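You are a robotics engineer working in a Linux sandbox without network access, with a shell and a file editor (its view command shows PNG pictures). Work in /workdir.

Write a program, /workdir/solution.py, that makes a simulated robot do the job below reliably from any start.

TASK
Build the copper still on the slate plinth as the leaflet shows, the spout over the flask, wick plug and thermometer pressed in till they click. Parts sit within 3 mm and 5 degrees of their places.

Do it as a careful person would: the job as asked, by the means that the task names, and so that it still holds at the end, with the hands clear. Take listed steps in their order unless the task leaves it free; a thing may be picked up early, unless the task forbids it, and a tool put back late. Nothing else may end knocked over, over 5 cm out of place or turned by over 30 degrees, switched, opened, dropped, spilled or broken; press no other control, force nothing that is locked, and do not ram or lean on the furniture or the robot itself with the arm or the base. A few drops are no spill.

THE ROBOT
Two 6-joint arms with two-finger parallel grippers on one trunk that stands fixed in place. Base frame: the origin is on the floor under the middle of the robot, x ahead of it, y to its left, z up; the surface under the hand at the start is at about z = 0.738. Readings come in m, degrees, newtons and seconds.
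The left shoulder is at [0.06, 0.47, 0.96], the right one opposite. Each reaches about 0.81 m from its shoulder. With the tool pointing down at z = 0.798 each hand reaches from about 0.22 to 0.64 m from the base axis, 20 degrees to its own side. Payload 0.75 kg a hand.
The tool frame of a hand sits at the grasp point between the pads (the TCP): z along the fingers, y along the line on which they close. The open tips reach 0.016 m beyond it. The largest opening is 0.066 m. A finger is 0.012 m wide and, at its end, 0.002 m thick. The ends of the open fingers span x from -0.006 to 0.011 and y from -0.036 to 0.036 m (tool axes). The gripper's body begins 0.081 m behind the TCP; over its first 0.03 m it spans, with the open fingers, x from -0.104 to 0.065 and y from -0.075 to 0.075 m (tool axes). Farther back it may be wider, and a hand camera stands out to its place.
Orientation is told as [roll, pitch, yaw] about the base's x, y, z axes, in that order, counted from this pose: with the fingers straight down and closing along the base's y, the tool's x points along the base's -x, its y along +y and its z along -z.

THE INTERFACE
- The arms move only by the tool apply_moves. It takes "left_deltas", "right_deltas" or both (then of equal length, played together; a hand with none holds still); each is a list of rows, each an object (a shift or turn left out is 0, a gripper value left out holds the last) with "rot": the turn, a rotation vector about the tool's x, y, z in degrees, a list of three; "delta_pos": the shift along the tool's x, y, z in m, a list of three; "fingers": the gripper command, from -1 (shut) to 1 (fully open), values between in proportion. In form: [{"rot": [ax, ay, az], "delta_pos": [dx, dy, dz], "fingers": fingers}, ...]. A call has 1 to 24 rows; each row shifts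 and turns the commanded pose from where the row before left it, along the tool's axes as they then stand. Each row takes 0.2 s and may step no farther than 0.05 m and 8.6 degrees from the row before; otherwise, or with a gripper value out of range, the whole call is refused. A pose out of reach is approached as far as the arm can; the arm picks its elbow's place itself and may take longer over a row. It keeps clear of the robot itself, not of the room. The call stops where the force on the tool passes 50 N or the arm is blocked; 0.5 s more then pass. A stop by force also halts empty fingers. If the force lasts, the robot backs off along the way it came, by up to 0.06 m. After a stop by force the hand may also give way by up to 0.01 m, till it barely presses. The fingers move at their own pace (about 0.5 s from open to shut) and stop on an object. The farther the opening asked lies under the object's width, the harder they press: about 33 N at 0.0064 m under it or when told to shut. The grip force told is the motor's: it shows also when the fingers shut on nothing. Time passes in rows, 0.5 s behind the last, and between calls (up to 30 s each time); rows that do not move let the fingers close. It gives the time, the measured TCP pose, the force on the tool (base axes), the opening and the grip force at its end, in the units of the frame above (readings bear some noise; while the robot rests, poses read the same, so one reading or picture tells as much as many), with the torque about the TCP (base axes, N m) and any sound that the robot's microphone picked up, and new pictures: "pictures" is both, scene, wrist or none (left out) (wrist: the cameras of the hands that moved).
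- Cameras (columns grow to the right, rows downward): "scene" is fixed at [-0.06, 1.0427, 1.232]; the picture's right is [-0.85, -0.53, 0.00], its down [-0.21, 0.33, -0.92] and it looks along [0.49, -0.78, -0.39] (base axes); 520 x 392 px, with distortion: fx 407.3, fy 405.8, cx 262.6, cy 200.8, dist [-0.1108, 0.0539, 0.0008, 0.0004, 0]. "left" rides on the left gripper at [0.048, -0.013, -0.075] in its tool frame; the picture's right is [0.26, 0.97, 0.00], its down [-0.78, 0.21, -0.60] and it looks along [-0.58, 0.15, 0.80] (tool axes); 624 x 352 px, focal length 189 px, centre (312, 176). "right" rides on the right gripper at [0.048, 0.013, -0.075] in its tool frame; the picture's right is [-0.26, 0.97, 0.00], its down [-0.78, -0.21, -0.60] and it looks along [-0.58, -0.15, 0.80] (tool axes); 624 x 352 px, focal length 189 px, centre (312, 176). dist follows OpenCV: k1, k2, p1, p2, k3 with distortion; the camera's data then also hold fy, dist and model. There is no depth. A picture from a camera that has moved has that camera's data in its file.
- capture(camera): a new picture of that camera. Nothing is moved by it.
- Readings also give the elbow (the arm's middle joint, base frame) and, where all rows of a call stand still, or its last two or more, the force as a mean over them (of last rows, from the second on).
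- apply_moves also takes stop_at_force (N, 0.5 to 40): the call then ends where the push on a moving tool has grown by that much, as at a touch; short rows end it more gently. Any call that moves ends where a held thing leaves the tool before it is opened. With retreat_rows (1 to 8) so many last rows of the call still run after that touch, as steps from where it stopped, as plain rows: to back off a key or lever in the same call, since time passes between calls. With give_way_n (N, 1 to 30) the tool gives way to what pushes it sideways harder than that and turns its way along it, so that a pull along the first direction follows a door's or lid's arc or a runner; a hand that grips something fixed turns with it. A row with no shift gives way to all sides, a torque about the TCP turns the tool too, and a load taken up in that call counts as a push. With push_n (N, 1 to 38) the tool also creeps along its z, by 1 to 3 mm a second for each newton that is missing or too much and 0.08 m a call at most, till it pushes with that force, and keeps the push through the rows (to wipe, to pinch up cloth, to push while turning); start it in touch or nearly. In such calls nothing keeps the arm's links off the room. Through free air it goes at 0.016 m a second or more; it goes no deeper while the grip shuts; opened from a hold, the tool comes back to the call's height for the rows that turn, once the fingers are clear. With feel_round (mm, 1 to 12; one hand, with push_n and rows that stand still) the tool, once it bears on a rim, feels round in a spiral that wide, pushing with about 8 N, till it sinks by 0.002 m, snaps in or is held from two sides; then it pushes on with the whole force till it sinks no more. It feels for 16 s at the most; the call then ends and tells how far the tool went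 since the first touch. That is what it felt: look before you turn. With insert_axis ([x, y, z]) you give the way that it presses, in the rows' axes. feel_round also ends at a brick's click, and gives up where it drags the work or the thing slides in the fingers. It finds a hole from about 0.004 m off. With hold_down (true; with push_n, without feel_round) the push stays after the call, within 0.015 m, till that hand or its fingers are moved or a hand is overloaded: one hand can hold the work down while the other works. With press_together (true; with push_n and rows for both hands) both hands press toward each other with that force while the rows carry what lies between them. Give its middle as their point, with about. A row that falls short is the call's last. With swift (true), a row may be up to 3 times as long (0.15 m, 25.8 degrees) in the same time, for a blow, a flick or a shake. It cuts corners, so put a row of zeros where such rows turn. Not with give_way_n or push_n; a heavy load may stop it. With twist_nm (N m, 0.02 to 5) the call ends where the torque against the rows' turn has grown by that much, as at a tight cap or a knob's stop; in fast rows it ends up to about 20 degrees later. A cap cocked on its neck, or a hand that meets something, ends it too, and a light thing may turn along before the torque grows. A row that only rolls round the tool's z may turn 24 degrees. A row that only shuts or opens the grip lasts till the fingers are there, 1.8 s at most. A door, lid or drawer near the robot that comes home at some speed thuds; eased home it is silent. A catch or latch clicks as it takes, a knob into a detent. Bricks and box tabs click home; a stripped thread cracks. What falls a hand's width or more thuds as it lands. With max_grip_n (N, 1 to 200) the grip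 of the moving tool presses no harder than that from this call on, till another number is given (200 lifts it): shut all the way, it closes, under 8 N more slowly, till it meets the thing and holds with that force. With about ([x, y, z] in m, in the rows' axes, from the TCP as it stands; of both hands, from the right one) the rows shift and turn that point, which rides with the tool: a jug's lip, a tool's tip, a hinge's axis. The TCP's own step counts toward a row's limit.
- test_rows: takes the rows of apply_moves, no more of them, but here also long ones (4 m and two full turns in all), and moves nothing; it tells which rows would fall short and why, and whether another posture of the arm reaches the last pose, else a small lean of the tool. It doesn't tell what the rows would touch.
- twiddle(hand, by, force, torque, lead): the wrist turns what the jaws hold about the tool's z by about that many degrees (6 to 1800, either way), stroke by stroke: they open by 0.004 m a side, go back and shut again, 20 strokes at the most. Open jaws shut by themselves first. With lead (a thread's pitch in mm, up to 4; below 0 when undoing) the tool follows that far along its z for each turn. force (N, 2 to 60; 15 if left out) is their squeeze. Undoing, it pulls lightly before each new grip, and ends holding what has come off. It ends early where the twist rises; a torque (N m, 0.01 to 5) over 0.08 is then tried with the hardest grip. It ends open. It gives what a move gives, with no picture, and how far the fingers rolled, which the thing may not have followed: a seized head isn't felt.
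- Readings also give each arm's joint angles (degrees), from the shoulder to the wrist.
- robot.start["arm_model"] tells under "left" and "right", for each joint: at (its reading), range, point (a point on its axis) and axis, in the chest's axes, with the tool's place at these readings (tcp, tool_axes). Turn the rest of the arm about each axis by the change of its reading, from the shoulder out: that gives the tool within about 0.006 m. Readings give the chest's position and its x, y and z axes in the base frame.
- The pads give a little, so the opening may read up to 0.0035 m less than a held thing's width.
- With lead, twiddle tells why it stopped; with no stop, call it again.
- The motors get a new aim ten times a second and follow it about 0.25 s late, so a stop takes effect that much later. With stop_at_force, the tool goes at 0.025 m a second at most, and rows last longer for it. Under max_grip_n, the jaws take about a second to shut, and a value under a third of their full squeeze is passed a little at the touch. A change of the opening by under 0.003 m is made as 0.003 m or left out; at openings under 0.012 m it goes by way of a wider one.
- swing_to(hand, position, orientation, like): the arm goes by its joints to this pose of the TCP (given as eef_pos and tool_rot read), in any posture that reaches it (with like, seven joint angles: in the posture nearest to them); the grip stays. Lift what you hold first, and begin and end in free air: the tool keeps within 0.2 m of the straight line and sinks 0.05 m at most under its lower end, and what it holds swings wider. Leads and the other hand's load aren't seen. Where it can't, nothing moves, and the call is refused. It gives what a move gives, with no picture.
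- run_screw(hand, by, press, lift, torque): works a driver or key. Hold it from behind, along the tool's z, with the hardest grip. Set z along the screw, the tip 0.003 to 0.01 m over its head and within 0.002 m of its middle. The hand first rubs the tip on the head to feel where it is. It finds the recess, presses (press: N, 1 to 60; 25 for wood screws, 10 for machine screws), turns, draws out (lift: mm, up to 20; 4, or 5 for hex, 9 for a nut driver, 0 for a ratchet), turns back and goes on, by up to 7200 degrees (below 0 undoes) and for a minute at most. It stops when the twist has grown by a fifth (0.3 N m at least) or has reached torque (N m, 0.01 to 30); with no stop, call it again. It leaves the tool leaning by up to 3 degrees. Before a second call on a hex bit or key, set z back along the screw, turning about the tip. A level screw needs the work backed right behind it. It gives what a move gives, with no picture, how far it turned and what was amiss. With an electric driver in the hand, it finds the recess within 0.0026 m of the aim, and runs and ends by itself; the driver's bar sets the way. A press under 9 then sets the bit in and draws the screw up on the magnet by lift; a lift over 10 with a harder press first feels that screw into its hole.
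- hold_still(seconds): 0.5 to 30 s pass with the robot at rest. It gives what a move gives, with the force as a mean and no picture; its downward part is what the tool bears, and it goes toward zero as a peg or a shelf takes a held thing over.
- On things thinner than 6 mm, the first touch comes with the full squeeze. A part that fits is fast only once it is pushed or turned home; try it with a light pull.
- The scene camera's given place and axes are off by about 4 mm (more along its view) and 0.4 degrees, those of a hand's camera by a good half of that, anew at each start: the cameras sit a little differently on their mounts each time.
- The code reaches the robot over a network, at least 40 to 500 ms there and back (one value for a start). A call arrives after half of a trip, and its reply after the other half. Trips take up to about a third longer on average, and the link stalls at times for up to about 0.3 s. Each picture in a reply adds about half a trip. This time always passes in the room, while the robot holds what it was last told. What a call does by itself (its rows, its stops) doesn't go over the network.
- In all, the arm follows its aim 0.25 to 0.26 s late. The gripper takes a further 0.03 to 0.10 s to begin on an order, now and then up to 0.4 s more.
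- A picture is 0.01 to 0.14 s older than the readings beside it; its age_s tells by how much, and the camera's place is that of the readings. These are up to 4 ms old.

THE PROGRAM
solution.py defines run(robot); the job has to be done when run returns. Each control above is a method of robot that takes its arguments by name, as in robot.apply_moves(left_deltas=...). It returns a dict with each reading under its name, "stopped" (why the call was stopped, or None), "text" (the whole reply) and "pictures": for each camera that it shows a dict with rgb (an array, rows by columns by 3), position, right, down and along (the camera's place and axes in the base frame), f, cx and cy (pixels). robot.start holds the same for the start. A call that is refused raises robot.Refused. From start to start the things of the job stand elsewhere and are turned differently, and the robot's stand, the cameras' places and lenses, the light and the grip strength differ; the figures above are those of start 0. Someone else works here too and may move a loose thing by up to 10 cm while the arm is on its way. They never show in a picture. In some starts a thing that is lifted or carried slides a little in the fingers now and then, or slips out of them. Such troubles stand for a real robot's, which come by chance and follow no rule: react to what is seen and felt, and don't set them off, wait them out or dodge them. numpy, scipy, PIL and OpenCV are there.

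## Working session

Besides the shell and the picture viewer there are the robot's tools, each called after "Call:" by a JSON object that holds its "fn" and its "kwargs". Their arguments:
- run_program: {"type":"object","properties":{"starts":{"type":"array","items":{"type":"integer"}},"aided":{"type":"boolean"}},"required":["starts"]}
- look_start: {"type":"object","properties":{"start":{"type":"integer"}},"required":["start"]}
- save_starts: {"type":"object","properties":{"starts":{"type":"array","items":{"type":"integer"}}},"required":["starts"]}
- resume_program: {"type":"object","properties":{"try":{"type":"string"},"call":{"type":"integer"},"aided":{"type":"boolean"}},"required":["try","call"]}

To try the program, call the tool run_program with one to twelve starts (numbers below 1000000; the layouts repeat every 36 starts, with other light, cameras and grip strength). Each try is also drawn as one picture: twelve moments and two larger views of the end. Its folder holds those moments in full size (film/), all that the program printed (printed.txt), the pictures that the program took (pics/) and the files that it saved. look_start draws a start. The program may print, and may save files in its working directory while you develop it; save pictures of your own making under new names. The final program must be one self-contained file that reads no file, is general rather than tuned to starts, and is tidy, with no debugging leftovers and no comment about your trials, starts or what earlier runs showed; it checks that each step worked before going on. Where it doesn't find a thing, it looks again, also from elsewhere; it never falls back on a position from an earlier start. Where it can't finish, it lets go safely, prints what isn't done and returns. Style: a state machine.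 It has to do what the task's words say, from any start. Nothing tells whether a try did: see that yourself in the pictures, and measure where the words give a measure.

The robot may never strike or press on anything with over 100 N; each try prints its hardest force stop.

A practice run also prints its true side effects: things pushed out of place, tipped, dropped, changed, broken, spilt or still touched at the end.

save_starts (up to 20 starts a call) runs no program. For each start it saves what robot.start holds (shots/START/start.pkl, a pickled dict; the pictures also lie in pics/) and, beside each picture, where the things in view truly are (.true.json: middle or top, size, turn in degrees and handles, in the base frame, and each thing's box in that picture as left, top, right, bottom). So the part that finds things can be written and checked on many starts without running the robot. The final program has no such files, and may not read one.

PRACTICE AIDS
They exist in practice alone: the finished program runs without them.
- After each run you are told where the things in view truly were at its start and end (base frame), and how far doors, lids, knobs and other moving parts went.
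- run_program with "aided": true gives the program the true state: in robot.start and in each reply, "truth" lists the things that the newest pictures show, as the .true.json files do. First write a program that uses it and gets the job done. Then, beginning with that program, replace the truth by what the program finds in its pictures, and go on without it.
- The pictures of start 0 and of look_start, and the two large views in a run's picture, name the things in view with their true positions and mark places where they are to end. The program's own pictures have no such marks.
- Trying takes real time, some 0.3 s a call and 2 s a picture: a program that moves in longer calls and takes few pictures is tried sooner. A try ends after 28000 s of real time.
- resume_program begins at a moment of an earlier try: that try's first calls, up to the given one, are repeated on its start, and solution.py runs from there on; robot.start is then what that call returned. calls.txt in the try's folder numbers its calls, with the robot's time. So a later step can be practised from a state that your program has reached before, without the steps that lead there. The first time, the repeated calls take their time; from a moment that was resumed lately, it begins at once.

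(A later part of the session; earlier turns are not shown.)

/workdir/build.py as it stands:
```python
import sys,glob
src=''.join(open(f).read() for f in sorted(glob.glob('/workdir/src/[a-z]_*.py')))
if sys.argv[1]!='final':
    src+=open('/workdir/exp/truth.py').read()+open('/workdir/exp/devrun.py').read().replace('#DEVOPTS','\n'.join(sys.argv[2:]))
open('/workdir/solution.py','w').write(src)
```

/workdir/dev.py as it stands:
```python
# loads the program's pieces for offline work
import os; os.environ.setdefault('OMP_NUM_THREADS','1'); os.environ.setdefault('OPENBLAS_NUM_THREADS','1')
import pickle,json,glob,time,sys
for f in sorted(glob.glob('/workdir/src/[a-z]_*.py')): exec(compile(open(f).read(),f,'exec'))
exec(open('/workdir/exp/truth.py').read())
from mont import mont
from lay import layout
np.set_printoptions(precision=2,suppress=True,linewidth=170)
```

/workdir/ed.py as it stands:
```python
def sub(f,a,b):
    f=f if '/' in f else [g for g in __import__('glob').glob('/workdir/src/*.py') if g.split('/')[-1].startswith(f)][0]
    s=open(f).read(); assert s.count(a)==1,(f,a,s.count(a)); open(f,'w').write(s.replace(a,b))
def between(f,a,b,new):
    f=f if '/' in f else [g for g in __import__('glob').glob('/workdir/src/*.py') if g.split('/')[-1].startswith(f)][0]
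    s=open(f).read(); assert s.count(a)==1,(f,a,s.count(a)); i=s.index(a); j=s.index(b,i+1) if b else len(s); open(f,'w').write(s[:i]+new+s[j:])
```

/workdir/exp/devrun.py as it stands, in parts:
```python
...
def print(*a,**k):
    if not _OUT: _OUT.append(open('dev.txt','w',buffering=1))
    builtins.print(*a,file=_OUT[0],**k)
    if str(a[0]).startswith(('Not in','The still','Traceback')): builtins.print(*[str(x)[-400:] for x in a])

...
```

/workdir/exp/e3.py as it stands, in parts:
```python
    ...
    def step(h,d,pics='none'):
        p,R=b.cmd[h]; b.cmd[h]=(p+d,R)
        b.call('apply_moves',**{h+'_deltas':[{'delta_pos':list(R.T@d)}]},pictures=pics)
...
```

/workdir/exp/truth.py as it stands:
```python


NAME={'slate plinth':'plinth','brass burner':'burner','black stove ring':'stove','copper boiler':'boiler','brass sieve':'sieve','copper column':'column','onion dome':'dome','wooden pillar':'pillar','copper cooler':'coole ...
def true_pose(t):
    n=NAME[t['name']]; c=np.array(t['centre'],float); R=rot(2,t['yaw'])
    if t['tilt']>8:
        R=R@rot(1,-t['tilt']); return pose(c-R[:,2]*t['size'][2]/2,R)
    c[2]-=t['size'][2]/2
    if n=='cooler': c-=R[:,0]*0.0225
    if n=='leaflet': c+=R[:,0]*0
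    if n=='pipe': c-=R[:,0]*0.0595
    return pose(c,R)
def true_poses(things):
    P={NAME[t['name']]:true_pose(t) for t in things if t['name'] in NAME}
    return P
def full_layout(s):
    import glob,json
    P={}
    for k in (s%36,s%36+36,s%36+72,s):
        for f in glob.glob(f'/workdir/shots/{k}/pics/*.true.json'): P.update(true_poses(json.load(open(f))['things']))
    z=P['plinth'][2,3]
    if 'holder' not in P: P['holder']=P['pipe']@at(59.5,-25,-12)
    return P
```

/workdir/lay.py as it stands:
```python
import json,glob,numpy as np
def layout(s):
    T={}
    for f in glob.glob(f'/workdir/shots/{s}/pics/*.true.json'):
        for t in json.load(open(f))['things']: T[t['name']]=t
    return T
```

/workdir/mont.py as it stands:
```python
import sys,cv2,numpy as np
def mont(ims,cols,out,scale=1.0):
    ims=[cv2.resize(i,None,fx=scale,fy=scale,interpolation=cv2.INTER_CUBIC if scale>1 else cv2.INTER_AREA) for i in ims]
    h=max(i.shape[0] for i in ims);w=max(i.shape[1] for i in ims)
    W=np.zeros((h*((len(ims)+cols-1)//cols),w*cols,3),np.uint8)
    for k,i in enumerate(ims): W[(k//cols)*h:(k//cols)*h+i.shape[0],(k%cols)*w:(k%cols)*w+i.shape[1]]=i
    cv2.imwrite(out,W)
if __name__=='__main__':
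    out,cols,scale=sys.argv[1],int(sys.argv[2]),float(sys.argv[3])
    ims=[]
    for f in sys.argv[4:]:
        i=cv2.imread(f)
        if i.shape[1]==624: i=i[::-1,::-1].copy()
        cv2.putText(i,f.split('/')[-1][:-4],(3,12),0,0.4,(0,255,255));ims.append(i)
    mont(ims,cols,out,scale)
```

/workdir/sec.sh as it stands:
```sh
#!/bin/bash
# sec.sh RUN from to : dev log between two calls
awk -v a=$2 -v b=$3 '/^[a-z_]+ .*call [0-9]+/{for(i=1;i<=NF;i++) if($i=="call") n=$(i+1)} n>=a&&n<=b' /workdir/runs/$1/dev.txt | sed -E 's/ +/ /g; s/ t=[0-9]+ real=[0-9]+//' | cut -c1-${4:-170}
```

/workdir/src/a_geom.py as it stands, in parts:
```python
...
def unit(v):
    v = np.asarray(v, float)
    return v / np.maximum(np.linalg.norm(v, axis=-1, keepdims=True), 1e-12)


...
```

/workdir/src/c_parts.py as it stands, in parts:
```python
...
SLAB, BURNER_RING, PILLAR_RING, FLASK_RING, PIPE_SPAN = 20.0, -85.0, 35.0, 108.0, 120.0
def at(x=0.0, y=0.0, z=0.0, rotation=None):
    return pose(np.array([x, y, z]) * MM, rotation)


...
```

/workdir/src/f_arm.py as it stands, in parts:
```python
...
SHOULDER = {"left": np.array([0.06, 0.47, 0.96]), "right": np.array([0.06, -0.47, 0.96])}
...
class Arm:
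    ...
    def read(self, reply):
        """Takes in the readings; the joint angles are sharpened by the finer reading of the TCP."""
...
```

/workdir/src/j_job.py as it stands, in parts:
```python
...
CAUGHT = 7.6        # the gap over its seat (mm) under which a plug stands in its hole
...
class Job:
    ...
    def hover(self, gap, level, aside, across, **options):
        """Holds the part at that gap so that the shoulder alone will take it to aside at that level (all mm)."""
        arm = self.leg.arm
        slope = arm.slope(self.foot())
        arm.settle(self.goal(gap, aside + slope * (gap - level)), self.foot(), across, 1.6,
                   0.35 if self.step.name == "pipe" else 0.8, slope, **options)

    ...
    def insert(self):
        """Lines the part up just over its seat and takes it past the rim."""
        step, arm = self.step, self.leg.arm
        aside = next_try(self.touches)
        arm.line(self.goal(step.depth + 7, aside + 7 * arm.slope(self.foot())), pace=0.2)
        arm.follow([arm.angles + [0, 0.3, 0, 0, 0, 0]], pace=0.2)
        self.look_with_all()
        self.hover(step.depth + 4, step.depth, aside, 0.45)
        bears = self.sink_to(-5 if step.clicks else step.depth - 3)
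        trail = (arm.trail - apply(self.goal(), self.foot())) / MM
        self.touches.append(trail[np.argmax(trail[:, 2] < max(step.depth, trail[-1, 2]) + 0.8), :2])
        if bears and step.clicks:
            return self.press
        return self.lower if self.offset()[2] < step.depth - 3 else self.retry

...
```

```bash
cd /workdir && python wr.py wick 075; ./ds.sh 075_start216; ./sec.sh 075_start216 320 500 170 | grep -v "^ settle" | head -90
```

```text
075 216 lean1 9t1:0-2 8t1:-0 7t0:1 7t4:3-4 6t4:6-9 6t6:10 6t7:12 5t7:12 5t6:14-13 4t0:15-19 3t0:23 3t1:24 -0t0:22 |-0t0 |-0t0 |-0t0
== 075_start216
put_@322 | wick@341Lc1 snap395 push@400 | stov@424Lc2 <Not in place: stove, boiler, sieve, column, dome, cooler, coil, pipe, > <VERDICT stove 180.8 z-19.5 t0 y0; boiler 329.6 z-69.5 t0 y-0; sieve 141.5 z-130.0 t0 y-0; column 161.5 z-139.5 t0 y0; dome 240.5 z-179.5 t0 y0; cooler 200.5 z-94.2 t0 y-1>
put_aside wick call 322
 travel r 1 -> [ -0. -46. 125. 0. 70. -0.] off [-0.3 -1.4 0.3 0.5 0. -0.4]
lift wick call 323
 look 325 l 0.2s burn(0.56,200,8) wick(0.57,74,1) wick(0.62,75,0) | err vs plin [ 1.3 0.7 -2.5] tilt 1.3/[2]
carry wick call 325
 travel l 2 -> [-58. 52. 58. 1. 71. -45.] off [ 0.2 -0.1 -0.1 -0. 0.2 0. ]
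 look 328 l 0.2s burn(0.61,141,1) wick(0.76,72,2) | err vs burn [-0.5 0.2 -2.4] tilt 0.9/[0]
set_down wick call 328
 sink 337 True 1.7,-1.2,5.7(F-1.5) 1.5,-0.7,1.9(o-0.25 F-0.1) -0.2,1.7,-3.1(o-0.53 F0.4) 0.8,0.4,-3.5(o0.13 F7.8) 0.9,0.4,-3.5(o0.40 F8.0) 0.7,0.5,-3.7(o0.42 F10.2) 0.5,0
release wick call 337
check wick call 340
 look 341 l 0.2s wick(0.67,110,3) burn(0.57,102,0) | err vs burn [-1.9 0.4 -0.2] tilt 0.0/[0]
choose wick call 341
approach wick call 341 left onto=burner risk=0 cost=1.2 q=[-59. 54. 59. 0. 67. 22.]
 travel l 2 -> [-58. 52. 57. 0. 71. 22.] off [ 0. 0.7 -0.9 0. 0.3 -0.3]
 look 345 l 0.2s wick(0.64,101,1) wick(0.63,99,1) | err vs plin [-0.9 1.3 -0.3] tilt 0.0/[0]
poise wick call 345
 look 347 l 0.2s wick(0.66,103,1) wick(0.65,103,1) | err vs plin [-0.8 1.3 -0.3] tilt 0.1/[0]
 look 349 l 0.2s wick(0.63,102,1) wick(0.64,104,0) | err vs plin [-0.8 1.3 -0.3] tilt 0.1/[0]
grasp wick call 349
lift wick call 352
 look 354 l 0.2s wick(0.67,41,1) wick(0.66,41,0) | err vs plin [-0.5 0.6 -0.3] tilt 0.3/[1]
carry wick call 354
 travel l 2 -> [-36. 31. 88. 0. 61. 22.] off [ 0.2 0.2 -0.2 0.3 -0.1 -0.3]
 look 357 l 0.1s burn(0.52,213,1) wick(0.8,40,0) | err vs burn [-0.4 -0. 0.7] tilt 0.4/[0]
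align wick call 357
 travel r 2 -> [ 73. 48. 67. -57. 33. 62.] off [ 0.1 0. 0.3 -0.2 -0.3 0.1]
 look 361 r 0.2s burn(0.42,132,1) wick(0.4,32,0) wick(0.47,31,0) | err vs burn [-0.4 -0.1 0.8] tilt 0.4/[0]
 look 365 l 0.2s burn(0.6,185,1) wick(0.84,41,0) | err vs burn [-0.8 0.2 1.2] tilt 0.4/[1]
 look 366 r 0.3s burn(0.43,131,1) wick(0.32,40,0) wick(0.35,42,0) | err vs burn [-0.8 0.2 1.2] tilt 0.4/[1]
insert wick call 366
 look 369 l 0.2s burn(0.63,151,1) wick(0.86,41,0) | err vs burn [-0.4 -0.2 0.9] tilt 0.7/[1]
 look 370 r 0.2s burn(0.49,123,1) wick(0.34,36,1) wick(0.49,40,1) | err vs burn [-0.4 -0.2 0.8] tilt 0.6/[1]
 sink 383 True 0.9,-0.8,11.4(F-0.5) 1.0,-0.6,8.3(o-0.13 F-0.4) 1.0,-0.5,7.8(o0.10 F2.3) 1.1,-0.6,7.7(o0.33 F3.3) 0.7,-0.4,6.7(o0.38 F4.6) 1.0,-0.5,6.4(o0.60 F7.2)
press wick call 383
 push 384 at [ 0.9 -1. 6.1] F 8.1 8.9
 push 385 at [ 0.8 -1.5 5.8] F 9.8 10.1
 push 386 at [ 1.1 -2. 5.3] F 11.7 11.5
 push 387 at [ 0.4 -1.8 4.1] F 13.6 11.9
 push 388 at [ 0.2 -1.6 3.7] F 15.6 14.2
 push 389 at [ 0.2 -1.5 3.6] F 14.2 13.3
 push 390 at [-0.9 0.8 2.3] F 15.7 15.4
 push 391 at [-1. 1. 2.1] F 15.7 16.1
 push 392 at [-1. 0.6 1.6] F 17.4 18.9
 push 393 at [-0.6 0.5 1.1] F 20.4 22.8
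 push 394 at [-0.1 -0. 1. ] F 21.4 23.8
 SOUND 395 ['heard: snap']
 push 395 at [ 0.2 0. -2.8] F 20.7 22.1
release wick call 395
check wick call 398
 look 399 l 0.1s burn(0.55,179,5) wick(0.57,104,2) | err vs burn [ 0.1 0. -0.3] tilt 0.2/[0]
 look 400 r 0.2s burn(0.45,88,1) wick(0.34,53,0) | err vs burn [ 0.1 -0. -0.3] tilt 0.2/[0]
 true seat wick [0] [0. 0. 0.] pl [0.4 0.3 0.5] est [-0.8 -0.4 -0.1]
push_home wick call 400
 travel r 1 -> [ 0. -45. 125. -1. 70. 1.] off [ 0.1 0.1 -0. -0.8 -0. 0.5]
 travel l 1 -> [-36. 32. 88. -0. 60. 47.] off [-0.1 -0. -0.3 0. 0.4 -0.2]
 look 404 l 0.2s burn(0.54,169,5) wick(0.61,96,2) | err vs burn [ 0.2 0. -0.4] tilt 0.3/[0]
 sink 414 True 0.4,0.4,2.5(F0.3) 1.1,0.4,1.1(o0.09 F2.9) 1.2,0.3,1.1(o0.35 F3.6) 1.2,0.3,1.0(o0.49 F7.1)
 push 415 at [1.4 0.3 1. ] F 7.7 8.5
 push 416 at [1.5 0.3 0.9] F 13.4 13.0
 push 417 at [1.4 0.3 0.8] F 18.6 18.5
 push 418 at [1.3 0.4 0.8] F 18.8 18.2
 push 419 at [1.2 0.5 0.8] F 21.7 20.0
 push 420 at [1.1 0.6 0.8] F 23.2 21.5
check wick call 423
 look 424 l 0.2s burn(0.58,166,1) wick(0.59,108,1) | err vs burn [ 0.1 0.1 -0.4] tilt 0.1/[0]
 true seat wick [0] [0. 0. 0.] pl [0.4 0.3 0.5] est [-1. -0.1 -0.2]
choose wick call 424
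approach stove call 424 left onto=plinth risk=0 cost=2.2 q=[-13. 26. 109. 0. 45. -0.]
Not in place: stove, boiler, sieve, column, dome, cooler, coil, pipe, thermometer
VERDICT stove 180.8 z-19.5 t0 y0; boiler 329.6 z-69.5 t0 y-0; sieve 141.5 z-130.0 t0 y-0; column 161.5 z-139.5 t0 y0; dome 240.5 z-179.5 t0 y0; cooler 200.5 z-94.2 t0 y-1
```

```bash
cd /workdir; python build.py dev "DEV['stop']=('stove','approach')" "DEV['resume']='/workdir/runs/065_start222/ck/ck_465_release.pkl'" "DEV['state']='press'" "DEV['once']=1"
```

```text
(no output)
```

Call:
{"fn": "resume_program", "kwargs": {"try": "065_start222", "call": 465, "aided": true}}

```text
start 222: the program ran to its end; ended at 861 s after 58 calls; force stops 0; side effects: none; picture: runs/076_start222/film.png
truly, at the start (base frame, m): slate plinth middle [0.637, 0.095, 0.761], turned -4.0 degrees; brass burner middle [0.362, 0.433, 0.762], turned -60.0 degrees; black stove ring middle [0.351, 0.238, 0.777], turned -129.0 degrees; copper boiler middle [0.534, 0.32, 0.788], turned -14.0 degrees; brass sieve middle [0.318, 0.017, 0.765], turned 101.0 degrees; copper column middle [0.399, 0.126, 0.773], turned 67.0 degrees; onion dome middle [0.326, 0.351, 0.78], turned 104.0 degrees; wooden pillar middle [0.443, -0.188, 0.789], turned 169.0 degrees; copper cooler middle [0.325, -0.193, 0.789], turned -174.0 degrees; cooling coil middle [0.374, -0.362, 0.795], turned 104.0 degrees; receiving flask middle [0.344, -0.276, 0.779], turned -74.0 degrees; swan neck pipe middle [0.663, -0.232, 0.801], turned -74.0 degrees; wick plug middle [0.416, 0.038, 0.757], turned -64.0 degrees; round thermometer middle [0.645, -0.352, 0.761], turned 44.0 degrees; pipe holder middle [0.639, -0.239, 0.781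], turned -74.0 degrees; knurled spindle middle [0.411, 0.564, 0.798], turned -86.0 degrees
truly, at the end (base frame, m): slate plinth middle [0.597, 0.112, 0.761], turned 19.0 degrees; brass burner middle [0.517, 0.084, 0.782], turned -169.0 degrees; black stove ring middle [0.351, 0.238, 0.777], turned -129.0 degrees; copper boiler middle [0.534, 0.32, 0.788], turned -14.0 degrees; brass sieve middle [0.318, 0.017, 0.765], turned 101.0 degrees; copper column middle [0.399, 0.126, 0.773], turned 67.0 degrees; onion dome middle [0.326, 0.351, 0.78], turned 104.0 degrees; wooden pillar middle [0.63, 0.124, 0.809], turned -161.0 degrees; copper cooler middle [0.325, -0.193, 0.789], turned -174.0 degrees; cooling coil middle [0.374, -0.362, 0.795], turned 104.0 degrees; receiving flask middle [0.699, 0.148, 0.799], turned -46.0 degrees; swan neck pipe middle [0.663, -0.232, 0.801], turned -74.0 degrees; wick plug middle [0.517, 0.084, 0.801], turned 178.0 degrees; round thermometer middle [0.645, -0.352, 0.761], turned 44.0 degrees; pipe holder middle [0.639, -0.239, 0.781], turned -74.0 degrees; leaflet middle [0.698, 0.476, 0.881], turned -85.0 degrees
Not in place: stove, boiler, sieve, column, dome, cooler, coil, pipe, thermometer
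VERDICT stove 225.9 z-19.5 t0 y-0; boiler 236.3 z-69.5 t0 y-0; sieve 209.7 z-130.0 t0 y0; column 124.8 z-139.5 t0 y0; dome 327.8 z-179.5 t0 y0; cooler 422.6 z-94.2 t0 y167; coil 548.8 z-104.2 t0 y0; pipe 289.9 z-177.5 t0 y-93; thermometer 454.8 z-259.5 t0 y0;
```

```bash
cd /workdir && python wr.py wick 076; ./ds.sh 076_start222; ./sec.sh 076_start222 320 500 170 | grep -v "^ settle" | head -30
```

```text
076 222 lean64 6t2:9 6t3:12-11 5t3:14-15 4t3:18-24 3t3:24 1t3:26 |1t3 |1t3 |1t3
== 076_start222
snap480 t3 s0.0 p0.4 e0.6 push@485 | stov@520Lc3 <Not in place: stove, boiler, sieve, column, dome, cooler, coil, pipe, > <VERDICT stove 225.9 z-19.5 t0 y-0; boiler 236.3 z-69.5 t0 y-0; sieve 209.7 z-130.0 t0 y0; column 124.8 z-139.5 t0 y0; dome 327.8 z-179.5 t0 y0; cooler 422.6 z-94.2 t0 y16>
press wick call 465
 push 466 at [1.4 0.2 6.5] F 7.9 8.8
 push 467 at [1.2 0. 5.8] F 11.6 12.4
 push 468 at [ 1.3 -0. 5.7] F 10.5 11.1
 push 469 at [1.3 0. 5.6] F 12.6 13.5
 push 470 at [1.2 0. 5.6] F 13.9 13.9
 push 471 at [1.2 0. 5.6] F 16.0 16.3
 push 472 at [1.3 0.2 4.6] F 16.2 15.2
 push 473 at [1.3 0.2 4.6] F 16.7 15.2
 push 474 at [1.3 0.2 4.3] F 18.8 17.6
 push 475 at [ 1.1 -0. 3.9] F 19.8 18.5
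 push 476 at [1.1 0. 3.9] F 21.3 19.7
 push 477 at [0.9 0.2 3.8] F 23.5 22.1
 push 478 at [0.8 0.3 3.5] F 24.3 23.7
 push 479 at [0.7 0.5 3.5] F 25.4 24.5
 SOUND 480 ['heard: snap']
 push 480 at [-0. 1.2 1. ] F 26.8 26.3
release wick call 480
check wick call 483
 look 484 l 0.2s wick(0.52,122,1) burn(0.78,99,1) | err vs burn [ 0.1 0.1 -0.1] tilt 0.1/[3]
 look 485 r 0.1s burn(0.61,105,0) wick(0.5,60,1) | err vs burn [ 0.1 0.1 -0.2] tilt 0.2/[3]
 true seat wick [3] [0. 0. 1.] pl [ 0.2 -0.4 1.5] est [-0.4 -0.5 1.1]
push_home wick call 485
 travel r 1 -> [ -0. -45. 125. 0. 70. 0.] off [-0. -0. -0.4 0.1 0.3 0.3]
 travel l 2 -> [-37. 54. 44. -9. 74. 50.] off [ 0.2 0.8 -1.1 -0.1 0.8 -0.2]
 look 490 l 0.2s burn(0.66,204,4) wick(0.56,115,4) | err vs burn [ 0.2 0.1 -0.3] tilt 0.3/[3]
 sink 512 True -0.7,-4.4,2.7(F-0.1) -1.1,-4.0,1.4(o-0.11 F3.7) -0.7,-4.3,1.3(o0.14 F5.7) -0.5,-5.0,1.3(o0.41 F7.7) -0.6,-5.2,1.2(o0.66 F8.7)
 push 513 at [-0.5 -0.6 -0.2] F 13.1 14.5
 push 514 at [-0.5 0.3 -0.7] F 15.4 17.7
 push 515 at [-0.3 0.2 -0.7] F 17.9 20.5
```

```bash
cd /workdir && python build.py dev && python -c "import solution" && df -h . | tail -1 && du -sh runs
```

```text
/dev/vda        252G   26G   57G  31% /
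24G	runs
```

Call:
{"fn": "run_program", "kwargs": {"starts": [227,228,229,230,231], "aided": true}}

```text
start 227: the program ran to its end; ended at 1444 s after 903 calls; force stops 0; side effects: none; picture: runs/077_start227/film.png
truly, at the start (base frame, m): slate plinth middle [0.458, -0.126, 0.747], turned -105.0 degrees; brass burner middle [0.293, -0.048, 0.747], turned -157.0 degrees; black stove ring middle [0.523, 0.119, 0.762], turned -10.0 degrees; copper boiler middle [0.525, 0.234, 0.773], turned -49.0 degrees; brass sieve middle [0.283, 0.068, 0.751], turned -86.0 degrees; copper column middle [0.409, 0.28, 0.758], turned 103.0 degrees; onion dome middle [0.313, 0.244, 0.765], turned -134.0 degrees; wooden pillar middle [0.267, -0.18, 0.774], turned 171.0 degrees; copper cooler middle [0.218, -0.464, 0.775], turned 75.0 degrees; cooling coil middle [0.253, -0.283, 0.78], turned -39.0 degrees; receiving flask middle [0.397, -0.393, 0.765], turned 172.0 degrees; swan neck pipe middle [0.627, -0.323, 0.786], turned -97.0 degrees; wick plug middle [0.293, -0.468, 0.743], turned 105.0 degrees; round thermometer middle [0.536, -0.393, 0.747], turned -85.0 degrees; pipe holder middle [0.603, -0.321, 0.766], turned -97.0 degrees; knurled spindle middle [0.459, 0.41, 0.784], turned -97.0 degrees
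truly, at the end (base frame, m): slate plinth middle [0.456, -0.128, 0.747], turned -105.0 degrees; brass burner middle [0.477, -0.046, 0.767], turned -165.0 degrees; black stove ring middle [0.477, -0.045, 0.782], turned -23.0 degrees; copper boiler middle [0.477, -0.045, 0.843], turned -73.0 degrees; copper column middle [0.477, -0.045, 0.898], turned -167.0 degrees; onion dome middle [0.478, -0.045, 0.945], turned -54.0 degrees; wooden pillar middle [0.446, -0.161, 0.794], turned 155.0 degrees; copper cooler middle [0.44, -0.182, 0.869], turned -105.0 degrees; cooling coil middle [0.445, -0.16, 0.886], turned -45.0 degrees; receiving flask middle [0.428, -0.232, 0.785], turned -168.0 degrees; swan neck pipe middle [0.462, -0.102, 0.964], turned -106.0 degrees; round thermometer middle [0.479, -0.045, 1.006], turned -108.0 degrees; knurled spindle middle [0.459, 0.41, 0.784], turned -97.0 degrees; black thumb nut middle [0.384, 0.505, 0.75], turned -97.0 degrees; black hand wheel middle [0.375, 0.427, 0.749], turned -97.0 degrees; black thumb nut middle [0.392, 0.569, 0.75], turned -97.0 degrees
The still is built.
VERDICT coil 2.7 z0.8 t0 y0;

start 228: the program ran to its end; ended at 1400 s after 842 calls; force stops 0; side effects: none; picture: runs/077_start228/film.png
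truly, at the start (base frame, m): slate plinth middle [0.426, -0.014, 0.757], turned -94.0 degrees; brass burner middle [0.293, 0.211, 0.757], turned 116.0 degrees; black stove ring middle [0.447, 0.237, 0.772], turned -105.0 degrees; copper boiler middle [0.506, 0.358, 0.783], turned -59.0 degrees; brass sieve middle [0.611, -0.042, 0.761], turned 169.0 degrees; copper column middle [0.566, 0.178, 0.768], turned -150.0 degrees; onion dome middle [0.284, 0.053, 0.775], turned 48.0 degrees; wooden pillar middle [0.272, -0.179, 0.784], turned 162.0 degrees; copper cooler middle [0.39, -0.425, 0.785], turned -13.0 degrees; cooling coil middle [0.589, -0.134, 0.79], turned -170.0 degrees; receiving flask middle [0.285, -0.062, 0.774], turned -77.0 degrees; swan neck pipe middle [0.583, -0.332, 0.796], turned -85.0 degrees; wick plug middle [0.312, -0.31, 0.753], turned 95.0 degrees; round thermometer middle [0.391, -0.333, 0.757], turned 132.0 degrees; pipe holder middle [0.558, -0.334, 0.776], turned -85.0 degrees
truly, at the end (base frame, m): slate plinth middle [0.425, -0.015, 0.757], turned -94.0 degrees; brass burner middle [0.431, 0.07, 0.777], turned 113.0 degrees; black stove ring middle [0.431, 0.07, 0.792], turned -121.0 degrees; copper boiler middle [0.431, 0.07, 0.853], turned -92.0 degrees; copper column middle [0.431, 0.07, 0.908], turned -167.0 degrees; onion dome middle [0.432, 0.07, 0.955], turned 61.0 degrees; wooden pillar middle [0.422, -0.05, 0.804], turned 157.0 degrees; copper cooler middle [0.42, -0.073, 0.879], turned -97.0 degrees; cooling coil middle [0.422, -0.05, 0.895], turned -154.0 degrees; receiving flask middle [0.417, -0.123, 0.794], turned -94.0 degrees; swan neck pipe middle [0.427, 0.011, 0.974], turned -95.0 degrees; round thermometer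 middle [0.433, 0.07, 1.016], turned 90.0 degrees; knurled spindle middle [0.39, 0.519, 0.794], turned -87.0 degrees; black hand wheel middle [0.305, 0.521, 0.759], turned -87.0 degrees; brass spacer middle [0.386, 0.594, 0.774], turned -87.0 degrees; peg board middle [0.341, 0.591, 0.769], turned -87.0 degrees
The still is built.
VERDICT cooler 0.8 z-0.2 t0 y-3;

start 229: the program ran to its end; ended at 1513 s after 889 calls; force stops 0; side effects: none; picture: runs/077_start229/film.png
truly, at the start (base frame, m): slate plinth middle [0.465, -0.098, 0.755], turned -114.0 degrees; brass burner middle [0.395, 0.126, 0.756], turned -158.0 degrees; black stove ring middle [0.369, 0.263, 0.771], turned -127.0 degrees; copper boiler middle [0.513, 0.323, 0.782], turned 45.0 degrees; brass sieve middle [0.301, 0.157, 0.759], turned 106.0 degrees; copper column middle [0.398, 0.353, 0.767], turned 87.0 degrees; onion dome middle [0.499, 0.173, 0.774], turned -136.0 degrees; wooden pillar middle [0.398, -0.357, 0.783], turned -58.0 degrees; copper cooler middle [0.326, -0.493, 0.783], turned -23.0 degrees; cooling coil middle [0.288, -0.378, 0.789], turned -31.0 degrees; receiving flask middle [0.28, -0.179, 0.773], turned 156.0 degrees; swan neck pipe middle [0.563, -0.399, 0.795], turned -77.0 degrees; wick plug middle [0.637, -0.309, 0.751], turned -39.0 degrees; round thermometer middle [0.655, -0.257, 0.755], turned 71.0 degrees; pipe holder middle [0.539, -0.406, 0.775], turned -77.0 degrees; knurled spindle middle [0.408, 0.459, 0.792], turned -88.0 degrees
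truly, at the end (base frame, m): slate plinth middle [0.465, -0.098, 0.755], turned -114.0 degrees; brass burner middle [0.501, -0.02, 0.776], turned 132.0 degrees; black stove ring middle [0.501, -0.021, 0.791], turned 129.0 degrees; copper boiler middle [0.5, -0.02, 0.852], turned -44.0 degrees; copper column middle [0.501, -0.02, 0.907], turned -152.0 degrees; onion dome middle [0.501, -0.021, 0.954], turned -84.0 degrees; wooden pillar middle [0.45, -0.13, 0.803], turned -36.0 degrees; copper cooler middle [0.441, -0.151, 0.877], turned -114.0 degrees; cooling coil middle [0.45, -0.129, 0.894], turned -11.0 degrees; receiving flask middle [0.421, -0.196, 0.793], turned 142.0 degrees; swan neck pipe middle [0.476, -0.074, 0.972], turned -115.0 degrees; knurled spindle middle [0.408, 0.459, 0.792], turned -88.0 degrees; black hand wheel middle [0.323, 0.464, 0.758], turned -88.0 degrees; black thumb nut middle [0.321, 0.542, 0.759], turned -88.0 degrees; brass spacer middle [0.406, 0.534, 0.772], turned -88.0 degrees; peg board middle [0.361, 0.533, 0.768], turned -88.0 degrees
The still is built.
VERDICT thermometer 2.5 z-0.5 t0 y-0;

start 230: the program ran to its end; ended at 1594 s after 991 calls; force stops 0; side effects: none; picture: runs/077_start230/film.png
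truly, at the start (base frame, m): slate plinth middle [0.499, -0.14, 0.745], turned -2.0 degrees; brass burner middle [0.277, -0.031, 0.746], turned 101.0 degrees; black stove ring middle [0.451, 0.178, 0.761], turned 119.0 degrees; copper boiler middle [0.548, 0.355, 0.772], turned 136.0 degrees; brass sieve middle [0.373, 0.091, 0.749], turned 145.0 degrees; copper column middle [0.392, 0.382, 0.757], turned -80.0 degrees; onion dome middle [0.56, 0.162, 0.764], turned 6.0 degrees; wooden pillar middle [0.382, -0.265, 0.773], turned 148.0 degrees; copper cooler middle [0.307, -0.405, 0.773], turned -89.0 degrees; cooling coil middle [0.398, -0.45, 0.779], turned 134.0 degrees; receiving flask middle [0.414, -0.348, 0.763], turned -119.0 degrees; swan neck pipe middle [0.559, -0.369, 0.785], turned -95.0 degrees; wick plug middle [0.622, -0.384, 0.741], turned 143.0 degrees; round thermometer middle [0.314, -0.187, 0.745], turned 178.0 degrees; pipe holder middle [0.534, -0.368, 0.765], turned -95.0 degrees
truly, at the end (base frame, m): slate plinth middle [0.499, -0.14, 0.745], turned -2.0 degrees; brass burner middle [0.414, -0.137, 0.766], turned 80.0 degrees; black stove ring middle [0.413, -0.138, 0.781], turned 35.0 degrees; copper boiler middle [0.414, -0.137, 0.842], turned 45.0 degrees; copper column middle [0.415, -0.138, 0.897], turned 137.0 degrees; onion dome middle [0.415, -0.137, 0.944], turned 16.0 degrees; wooden pillar middle [0.534, -0.142, 0.793], turned 153.0 degrees; copper cooler middle [0.556, -0.143, 0.867], turned -1.0 degrees; cooling coil middle [0.534, -0.142, 0.884], turned 47.0 degrees; receiving flask middle [0.607, -0.145, 0.783], turned -167.0 degrees; swan neck pipe middle [0.474, -0.14, 0.962], turned -3.0 degrees; round thermometer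 middle [0.415, -0.137, 1.004], turned 172.0 degrees; knurled spindle middle [0.465, 0.492, 0.782], turned -92.0 degrees; black hand wheel middle [0.38, 0.503, 0.748], turned -92.0 degrees; black thumb nut middle [0.383, 0.581, 0.749], turned -92.0 degrees; brass spacer middle [0.468, 0.567, 0.762], turned -92.0 degrees
The still is built.
VERDICT

start 231: the program ran to its end; ended at 1842 s after 950 calls; force stops 0; side effects: none; picture: runs/077_start231/film.png
truly, at the start (base frame, m): slate plinth middle [0.512, -0.013, 0.75], turned 180.0 degrees; brass burner middle [0.269, 0.012, 0.75], turned 81.0 degrees; black stove ring middle [0.654, 0.108, 0.765], turned -114.0 degrees; copper boiler middle [0.471, 0.146, 0.776], turned 99.0 degrees; brass sieve middle [0.319, 0.17, 0.754], turned -178.0 degrees; copper column middle [0.433, 0.397, 0.761], turned 123.0 degrees; onion dome middle [0.525, 0.259, 0.768], turned 90.0 degrees; wooden pillar middle [0.421, -0.15, 0.777], turned -16.0 degrees; copper cooler middle [0.423, -0.367, 0.778], turned -165.0 degrees; cooling coil middle [0.282, 0.088, 0.783], turned -174.0 degrees; receiving flask middle [0.398, -0.271, 0.767], turned 121.0 degrees; swan neck pipe middle [0.602, -0.32, 0.789], turned -87.0 degrees; wick plug middle [0.484, -0.178, 0.746], turned 11.0 degrees; round thermometer middle [0.581, -0.168, 0.75], turned -31.0 degrees; knurled spindle middle [0.451, 0.535, 0.787], turned -93.0 degrees; black hand wheel middle [0.367, 0.547, 0.752], turned -93.0 degrees
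truly, at the end (base frame, m): slate plinth middle [0.469, -0.027, 0.75], turned 159.0 degrees; brass burner middle [0.547, -0.058, 0.77], turned 49.0 degrees; black stove ring middle [0.547, -0.058, 0.785], turned -154.0 degrees; copper boiler middle [0.547, -0.059, 0.846], turned 58.0 degrees; copper column middle [0.548, -0.058, 0.901], turned -6.0 degrees; onion dome middle [0.548, -0.058, 0.948], turned 16.0 degrees; wooden pillar middle [0.437, -0.015, 0.797], turned -8.0 degrees; copper cooler middle [0.415, -0.008, 0.872], turned 159.0 degrees; cooling coil middle [0.437, -0.015, 0.888], turned 168.0 degrees; receiving flask middle [0.368, 0.011, 0.787], turned 148.0 degrees; swan neck pipe middle [0.493, -0.037, 0.967], turned 159.0 degrees; round thermometer middle [0.548, -0.058, 1.009], turned -59.0 degrees; knurled spindle middle [0.451, 0.535, 0.787], turned -93.0 degrees; black hand wheel middle [0.367, 0.547, 0.752], turned -93.0 degrees; black thumb nut middle [0.371, 0.625, 0.753], turned -93.0 degrees; brass spacer middle [0.456, 0.61, 0.767], turned -93.0 degrees
The still is built.
VERDICT
```

```bash
cd /workdir && ./ds.sh $(ls runs | grep ^077)
```

```text
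== 077_start227
surv@8 no-cool no-pipe no-wick insp@52 | burn@59Rc1 <TROUBLE 63 approach the burner is not where it was> surv@64 stray burner [-8.1 -0.6 1.3] 7 | burn@109Rc1 | flas@160Rc1 | pill@210Rc1 | wick@257Rc5 snap310 t1 s0.0 p1.0 e1.0 push@315 t2 s0.0 p1.0 e0.9 | stov@337Lc3 | boil@404Lc2 | siev@461Rc1 | colu@523Lc2 | dome@577Lc3 | cool@634Rc4 | coil@691Rc1 | pipe@752Rc3 | ther@818Rc2 t1 s0.6z4 p1.3 e1.7 push@870 snap888 <The still is built.> <VERDICT coil 2.7 z0.8 t0 y0;>
== 077_start228
surv@8 no-wick insp@52 | burn@59Lc1 | flas@111Rc1 | pill@160Rc1 | wick@219R>tc8 | wick@249Rc5 snap298 t1 s0.0 p0.8 e0.3 push@303 | stov@328Lc2 | boil@383Lc1 | siev@430Rc4 | colu@486Lc1 | dome@536Lc1 | cool@590Rc3 | coil@651Rc1 | pipe@710Rc5 | ther@767Rc3 t2 s0.8z4 p2.1 e1.6 push@814 snap830 t0 s0.8 p2.1 e1.6 <The still is built.> <VERDICT cooler 0.8 z-0.2 t0 y-3;>
== 077_start229
surv@8 no-wick insp@52 insp@61 insp@72 | burn@81Lc2 | flas@129Rc1 | pill@183Rc1 surv@234 no-wick insp@280 | wick@288Rc8 snap332 push@337 | stov@359Lc4 | boil@417Lc2 | siev@479Rc2 | colu@537Lc3 | dome@586Lc3 t0 s1.0 p1.6 e2.0 | cool@646Rc3 | coil@707Rc1 | pipe@767Rc5 retr@810 t0 s0.8 p1.6 e2.3 | ther@840Rc2 snap878 t0 s1.3 p2.5 e1.7 <The still is built.> <VERDICT thermometer 2.5 z-0.5 t0 y-0;>
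== 077_start230
surv@8 no-boil no-wick insp@52 | burn@61Rc1 | flas@115Rc2 | pill@169Rc1 <TROUBLE 175 approach the pillar is not where it was> surv@176 | pill@221Rc1 | wick@275R>tc8 <TROUBLE 296 carry the right arm fell short (stopped in row 12 (right h> surv@300 no-wick insp@345 insp@351 | wick@357Rc5 snap413 t2 s1.0 p0.9 e0.5 push@418 | stov@443Lc5 | boil@494Lc3 | siev@558Rc2 | colu@610Lc3 | dome@660Lc4 | cool@719Rc4 | coil@771Rc2 t0 s1.6 p2.6 e1.7 | pipe@835Rc2 | ther@904Rc1 t2 s1.2z6 p1.9 e2.1 push@958 snap980 <The still is built.> <VERDICT>
== 077_start231
surv@8 no-wick insp@52 | plin@61L>tc10 | plin@90L>tc2 | burn@119Rc2 | flas@176Rc1 | pill@231Rc1 | wick@284Rc5 snap338 t1 s0.0 p0.6 e0.2 push@343 | stov@370Lc6 | boil@427Lc4 | siev@485Lc4 t0 s1.4 p2.4 e1.6 | colu@540Lc4 | dome@597Lc4 | cool@652Rc3 | coil@702Rc1 | pipe@762R>hc7 stray pipe [4. 6.3 2.2] 7 | pipe@816Rc4 | ther@876Rc3 t1 s0.7z4 p1.7 e1.9 push@923 snap937 <The still is built.> <VERDICT>
```

```bash
cd /workdir && cat fo.py | head -40; python fo.py 050 | tail -40 | cut -c1-220
```

```text
from dev import *
import re
rows={}
for f in sorted(glob.glob('runs/0[3-9]*/dev.txt')):
    run=f.split('/')[1]; txt=open(f).read()
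    if int(run[:3])<int(sys.argv[1]) or 'still is built' not in txt or 'begin' not in txt[:20]: continue
    c=f'cache/fo_{run}.pkl'
    if not os.path.exists(c):
        log=pickle.load(open(f'runs/{run}/log.pkl','rb')); raw={}; hist=[]
        for n,_,_,r in log:
            for t in r.get('truth') or []: raw[t['name']]=t
            hist.append((n,{k:T[:3,3].copy() for k,T in true_poses(raw.values()).items()}))
        pickle.dump((true_poses(raw.values()),hist),open(c,'wb'))
    P,hist=pickle.load(open(c,'rb'))
    def drawn(st):
        b=next((o for o in STEPS if o.name==st.base),None); return (drawn(b) if b else P['plinth'])@st.seat
    for st in STEPS:
        hand=re.findall(rf'approach {st.name} .* (left|right) ',txt)[-1]; d=(P[st.name]-drawn(st))[:2,3]*1e3
        u=unit((P[st.name][:3,3]-SHOULDER[hand])[:2]); x=P['plinth'][:2,0]
        rows.setdefault(st.name,[]).append((d@u,np.cross(np.r_[u,0],np.r_[d,0])[2]*(1 if hand=='left' else -1),d@x,np.cross(np.r_[x,0],np.r_[d,0])[2]))
np.set_printoptions(precision=2)
for n,v in rows.items():
    v=np.array(v); r=np.hypot(v[:,0],v[:,1]); print(f'{n:12}',len(v),'mean arm/plinth',v.mean(0),'sd',v.std(0),f'rms {np.sqrt((r**2).mean()):.2f}',np.sort(r)[-4:])
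burner       19 mean arm/plinth [ 0.08 -0.14  0.18  0.08] sd [0.75 0.72 0.71 0.75] rms 1.05 [1.46 1.47 1.47 1.56]
flask        19 mean arm/plinth [-0.24  0.09 -0.   -0.06] sd [0.71 0.58 0.62 0.71] rms 0.94 [1.23 1.32 1.41 1.69]
pillar       19 mean arm/plinth [ 0.18 -0.1   0.02  0.02] sd [0.59 0.54 0.48 0.67] rms 0.82 [1.06 1.24 1.29 1.29]
wick         19 mean arm/plinth [-0.19  0.09  0.18  0.08] sd [0.76 0.69 0.71 0.75] rms 1.05 [1.46 1.47 1.47 1.56]
stove        19 mean arm/plinth [-0.02 -0.26  0.1   0.07] sd [0.77 0.76 0.6  0.94] rms 1.12 [1.45 1.46 1.56 1.57]
boiler       19 mean arm/plinth [-0.2  -0.06 -0.13  0.16] sd [0.77 0.77 0.57 0.92] rms 1.11 [1.45 1.56 1.61 2.05]
sieve        19 mean arm/plinth [ 0.48 -0.26 -0.06  0.03] sd [1.08 0.91 1.18 0.95] rms 1.51 [1.9  2.21 2.24 2.73]
column       19 mean arm/plinth [ 0.14  0.04 -0.19  0.01] sd [0.79 0.91 0.79 0.9 ] rms 1.22 [1.44 1.47 1.47 2.43]
dome         19 mean arm/plinth [ 0.09  0.39 -0.29  0.32] sd [0.89 0.88 0.87 0.89] rms 1.32 [1.57 1.93 1.93 2.07]
cooler       19 mean arm/plinth [ 0.08 -0.11 -0.01  0.15] sd [0.93 0.77 0.68 1.  ] rms 1.21 [1.54 1.64 1.9  2.22]
coil         19 mean arm/plinth [ 0.33 -0.11 -0.5   0.11] sd [1.19 1.13 0.93 1.29] rms 1.68 [2.17 2.19 2.65 2.75]
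pipe         19 mean arm/plinth [ 1.08 -0.24 -0.66  0.37] sd [1.27 0.81 1.28 1.13] rms 1.87 [2.47 2.64 2.87 3.27]
thermometer  19 mean arm/plinth [ 0.95  0.17 -0.4   0.79] sd [1.12 1.03 1.17 1.05] rms 1.80 [2.39 2.51 2.72 2.9 ]
```

```bash
cd /workdir && cat fo2.py | head -40; python fo2.py 040 | tail -30 | cut -c1-220
```

```text
from dev import *
import re
rows={}
for f in sorted(glob.glob('runs/0[3-9]*/dev.txt')):
    run=f.split('/')[1]; txt=open(f).read(); c=f'cache/fo_{run}.pkl'
    if not os.path.exists(c) or int(run[:3])<int(sys.argv[1]): continue
    P,hist=pickle.load(open(c,'rb')); H=dict(hist); ST={s.name:s for s in STEPS}
    def drawn(st):
        b=next((o for o in STEPS if o.name==st.base),None); return (drawn(b) if b else P['plinth'])@st.seat
    def call(state,name): return int(re.findall(rf'\n{state} {name} call (\d+)',txt)[-1])
    for name in('sieve','dome','cooler','coil','pipe','thermometer'):
        who=name if name in('sieve','thermometer') else 'pipe'
        def frame(who):
            hand=re.findall(rf'approach {who} .* (left|right) ',txt)[-1]; u=unit((P[name][:3,3]-SHOULDER[hand])[:2]); return np.array([u,np.array([-u[1],u[0]])*(1 if hand=='left' else -1)])
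        pos=lambda n:(H[n][name]-drawn(ST[name])[:3,3]-H[n]['plinth']+P['plinth'][:3,3])[:2]*1e3
        a,b,e=call('release',name),call('release',name)+5,hist[-1][0]
        add=lambda k,v: rows.setdefault(name+' '+k,[]).append(v)
        add('held',frame(name)@pos(a)); add('released-held',frame(name)@(pos(b)-pos(a))); add('released',frame(name)@pos(b))
        m=re.findall(rf'true seat {name[:4]} .* pl \[([^\]]*)\] est \[([^\]]*)\]',txt)[-1]; t,es=[np.array([float(x) for x in s.split()]) for s in m]
        add('true-est',frame(name)@(P['plinth'][:2,:2]@(t-es)[:2])); add('est',frame(name)@(P['plinth'][:2,:2]@es[:2]))
        if name in('dome','coil','cooler'): add('by pipe',frame('pipe')@(pos(call('release','pipe')+5)-pos(b)))
        if name in('dome','coil','pipe'): add('by thermo',frame('thermometer')@(pos(e)-pos(call('release','pipe')+5)))
np.set_printoptions(precision=2)
for n,v in rows.items():
    v=np.array(v); print(f'{n:26}',len(v),v.mean(0),'sd',v.std(0))
dome released-held         31 [-0.48 -0.07] sd [0.8  0.53]
dome released              31 [ 0.11 -0.22] sd [0.94 0.92]
dome true-est              31 [ 0.09 -0.38] sd [0.8 0.8]
dome est                   31 [0.01 0.17] sd [0.77 0.62]
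dome by pipe               31 [0.46 0.02] sd [0.85 0.65]
dome by thermo             31 [ 0.16 -0.01] sd [0.95 0.51]
cooler held                31 [0.55 0.06] sd [0.6  0.61]
cooler released-held       31 [-0.55  0.06] sd [0.66 0.53]
cooler released            31 [0.   0.12] sd [0.76 0.65]
cooler true-est            31 [ 0.07 -0.2 ] sd [0.49 0.54]
cooler est                 31 [-0.06  0.32] sd [0.62 0.48]
cooler by pipe             31 [-0.01 -0.27] sd [0.91 0.52]
coil held                  31 [ 0.36 -0.27] sd [1.26 0.8 ]
coil released-held         31 [-0.21 -0.1 ] sd [0.79 0.76]
coil released              31 [ 0.15 -0.37] sd [1.29 0.86]
coil true-est              31 [ 0.13 -0.62] sd [0.88 0.84]
coil est                   31 [0.02 0.25] sd [0.9  0.56]
coil by pipe               31 [-0.25  0.16] sd [0.97 0.64]
coil by thermo             31 [0.37 0.01] sd [0.6  0.46]
pipe held                  31 [ 0.7  -0.26] sd [1.34 0.88]
pipe released-held         31 [-0.23 -0.02] sd [1.23 0.6 ]
pipe released              31 [ 0.47 -0.27] sd [0.99 0.93]
pipe true-est              31 [ 0.1  -0.15] sd [0.79 0.94]
pipe est                   31 [ 0.38 -0.13] sd [0.74 0.74]
pipe by thermo             31 [0.36 0.04] sd [1.18 0.89]
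thermometer held           31 [ 2.11 -0.21] sd [1.35 1.07]
thermometer released-held  31 [-0.78  0.25] sd [1.12 0.46]
thermometer released       31 [1.33 0.03] sd [0.71 1.15]
thermometer true-est       31 [-0.26 -0.22] sd [1.23 0.89]
thermometer est            31 [1.1  0.16] sd [1.39 0.79]
```

```bash
cd /workdir && cat > z.py <<'E'
from dev import *
import re
for f in sorted(glob.glob('runs/0[5-9]*/dev.txt')):
    run=f.split('/')[1]; txt=open(f).read()
    if 'still is built' not in txt or 'begin' not in txt[:20]: continue
    c=f'cache/fo_{run}.pkl'
    if not os.path.exists(c): continue
    P,hist=pickle.load(open(c,'rb')); H=dict(hist)
    def call(state,name='thermometer'):
        m=re.findall(rf'\n{state} {name} call (\d+)',txt); return int(m[-1]) if m else None
    hand=re.findall(rf'approach thermometer .* (left|right) ',txt)[-1]; u=unit((P['thermometer'][:3,3]-SHOULDER[hand])[:2])
    base=(P['plinth']@at(BURNER_RING))[:2,3]
    r=lambda n,k:(H[n][k][:2]-base)@u*1e3
    a,b,p=call('press'),call('release'),call('push_home'); e=hist[-1][0]
    if not a: continue
    sec=txt[txt.rindex('\npress thermometer'):txt.rindex('\nrelease thermometer')]
    pu=re.findall(r'push \d+ at \[([^\]]*)\] F +(\S+)',sec)
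    rd=[np.array([float(x) for x in s.split()])[:2]@u for s,_ in pu]
    print(run[4:].ljust(9),*[' '.join(f'{r(n,k):4.1f}' for k in('dome','pipe','thermometer'))+' |' for n in (call('insert'),a,b,b+4,e)],'P' if p else ' ',np.round(rd[::max(1,len(rd)-1)],1),pu and pu[-1][1])
E
python z.py
```

```text
start215  -1.3 -1.1 -0.4 |  0.9  1.1  0.9 |  0.9  1.1  0.9 |  0.9  1.7  1.5 |  0.9  1.7  1.5 |   [] []
start217   1.0  2.1  0.8 |  2.4  2.9  3.3 |  1.9  2.9  3.3 |  1.0  2.1  1.9 |  1.9  2.2  1.9 | P [] []
start218   0.8  1.1  1.4 |  0.0  1.1  2.1 |  0.0  1.1  2.1 |  0.0  0.3  0.7 |  0.0  0.3  0.7 |   [] []
start213   0.5  2.0  1.2 |  1.9  3.4  3.3 |  2.7  3.4  3.3 |  1.9  2.0  1.9 |  1.9  2.7  2.7 | P [] []
start216   1.3  1.1  1.9 |  1.3  1.1  1.3 |  1.3  1.9  2.7 |  1.3  1.9  2.7 |  1.3  0.6 -0.1 | P [0.4 1.1] 12.0
start219   0.1 -0.2  0.7 |  1.5  3.6  3.5 |  1.5  2.1  2.9 |  1.5  2.1  2.1 |  1.5  2.1  2.9 | P [1.6] 11.2
start220   1.8  0.4 -0.9 |  0.9  1.3  2.2 |  0.9  1.3  2.2 |  0.9  1.3  1.4 |  0.9  1.3  1.4 | P [2.] 10.0
start221  -1.2 -1.6  0.2 | -1.9 -2.3 -2.6 | -1.2 -0.9 -1.2 | -1.2 -0.9 -1.2 | -1.3 -2.4 -2.0 | P [0.6 1.2] 8.4
start235   0.6  0.2  2.4 |  0.6  1.0  0.8 |  0.6  1.0  1.4 |  0.6  1.0  1.4 |  0.6 -0.3  0.6 | P [0.4 0.4] 12.0
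start237   0.1  0.9  2.9 |  4.6  5.7  6.8 |  4.6  5.7  6.8 |  1.9  2.0  1.4 |  1.9  2.0  1.4 | P [] []
start244  -0.7 -0.6 -0.3 |  0.6  1.7  1.9 |  0.6  1.7  1.9 |  0.6  1.7  0.6 |  0.6  0.7  0.6 | P [] []
start224   0.3  0.1  1.0 |  1.0  1.6  2.4 |  0.3  0.9  1.0 |  0.3  0.2  0.3 | -0.4 -0.5 -0.4 | P [ 1.9 -0. ] 12.7
start225  -0.3 -1.0 -0.3 |  1.9  2.2  3.3 |  0.5  1.4  1.9 |  0.5  1.4  1.9 |  0.5  2.2  1.9 | P [3.3 0.7] 10.8
start226   0.3 -0.1  0.5 |  1.1  1.3  1.9 |  0.3  1.3  1.9 |  0.3  1.3  1.9 |  0.3  0.8  1.1 | P [2.3 1. ] 12.0
start227  -0.8 -0.4 -0.8 |  0.6  1.1  2.1 |  0.6  1.1  2.1 |  0.6  1.1  1.3 |  0.6  1.1  1.3 | P [] []
start228   0.8  0.3 -0.0 |  1.6  1.7  2.2 |  1.6  1.7  3.0 |  0.8  1.1  1.3 |  0.8  1.1  1.3 | P [] []
start229   2.0  1.3  0.5 |  2.0  1.3  1.2 |  2.0  2.0  2.7 |  0.5  1.3  1.2 |  0.5  1.3  1.2 |   [2.2] 8.5
start230  -0.0  0.5  0.8 |  0.7  0.5  2.1 |  0.7  1.9  2.1 |  0.7  1.9  1.4 |  0.7  0.5  0.7 | P [2.1 2. ] 10.7
start231   0.8  1.1  0.8 |  0.8  1.9  2.2 |  1.4  1.9  2.2 |  0.8  1.9  1.6 | -0.6 -0.4 -0.6 | P [2.3] 8.6
```

```bash
cd /workdir && cat > e.py <<'E'
from ed import *
sub('j_','self.hover(step.depth + 4, step.depth, aside, 0.45)','self.hover(step.depth + 4, CAUGHT if step.clicks else step.depth, aside, 0.45)')
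E
python e.py; python build.py dev && python -c "import solution"
```

```text
(no output)
```

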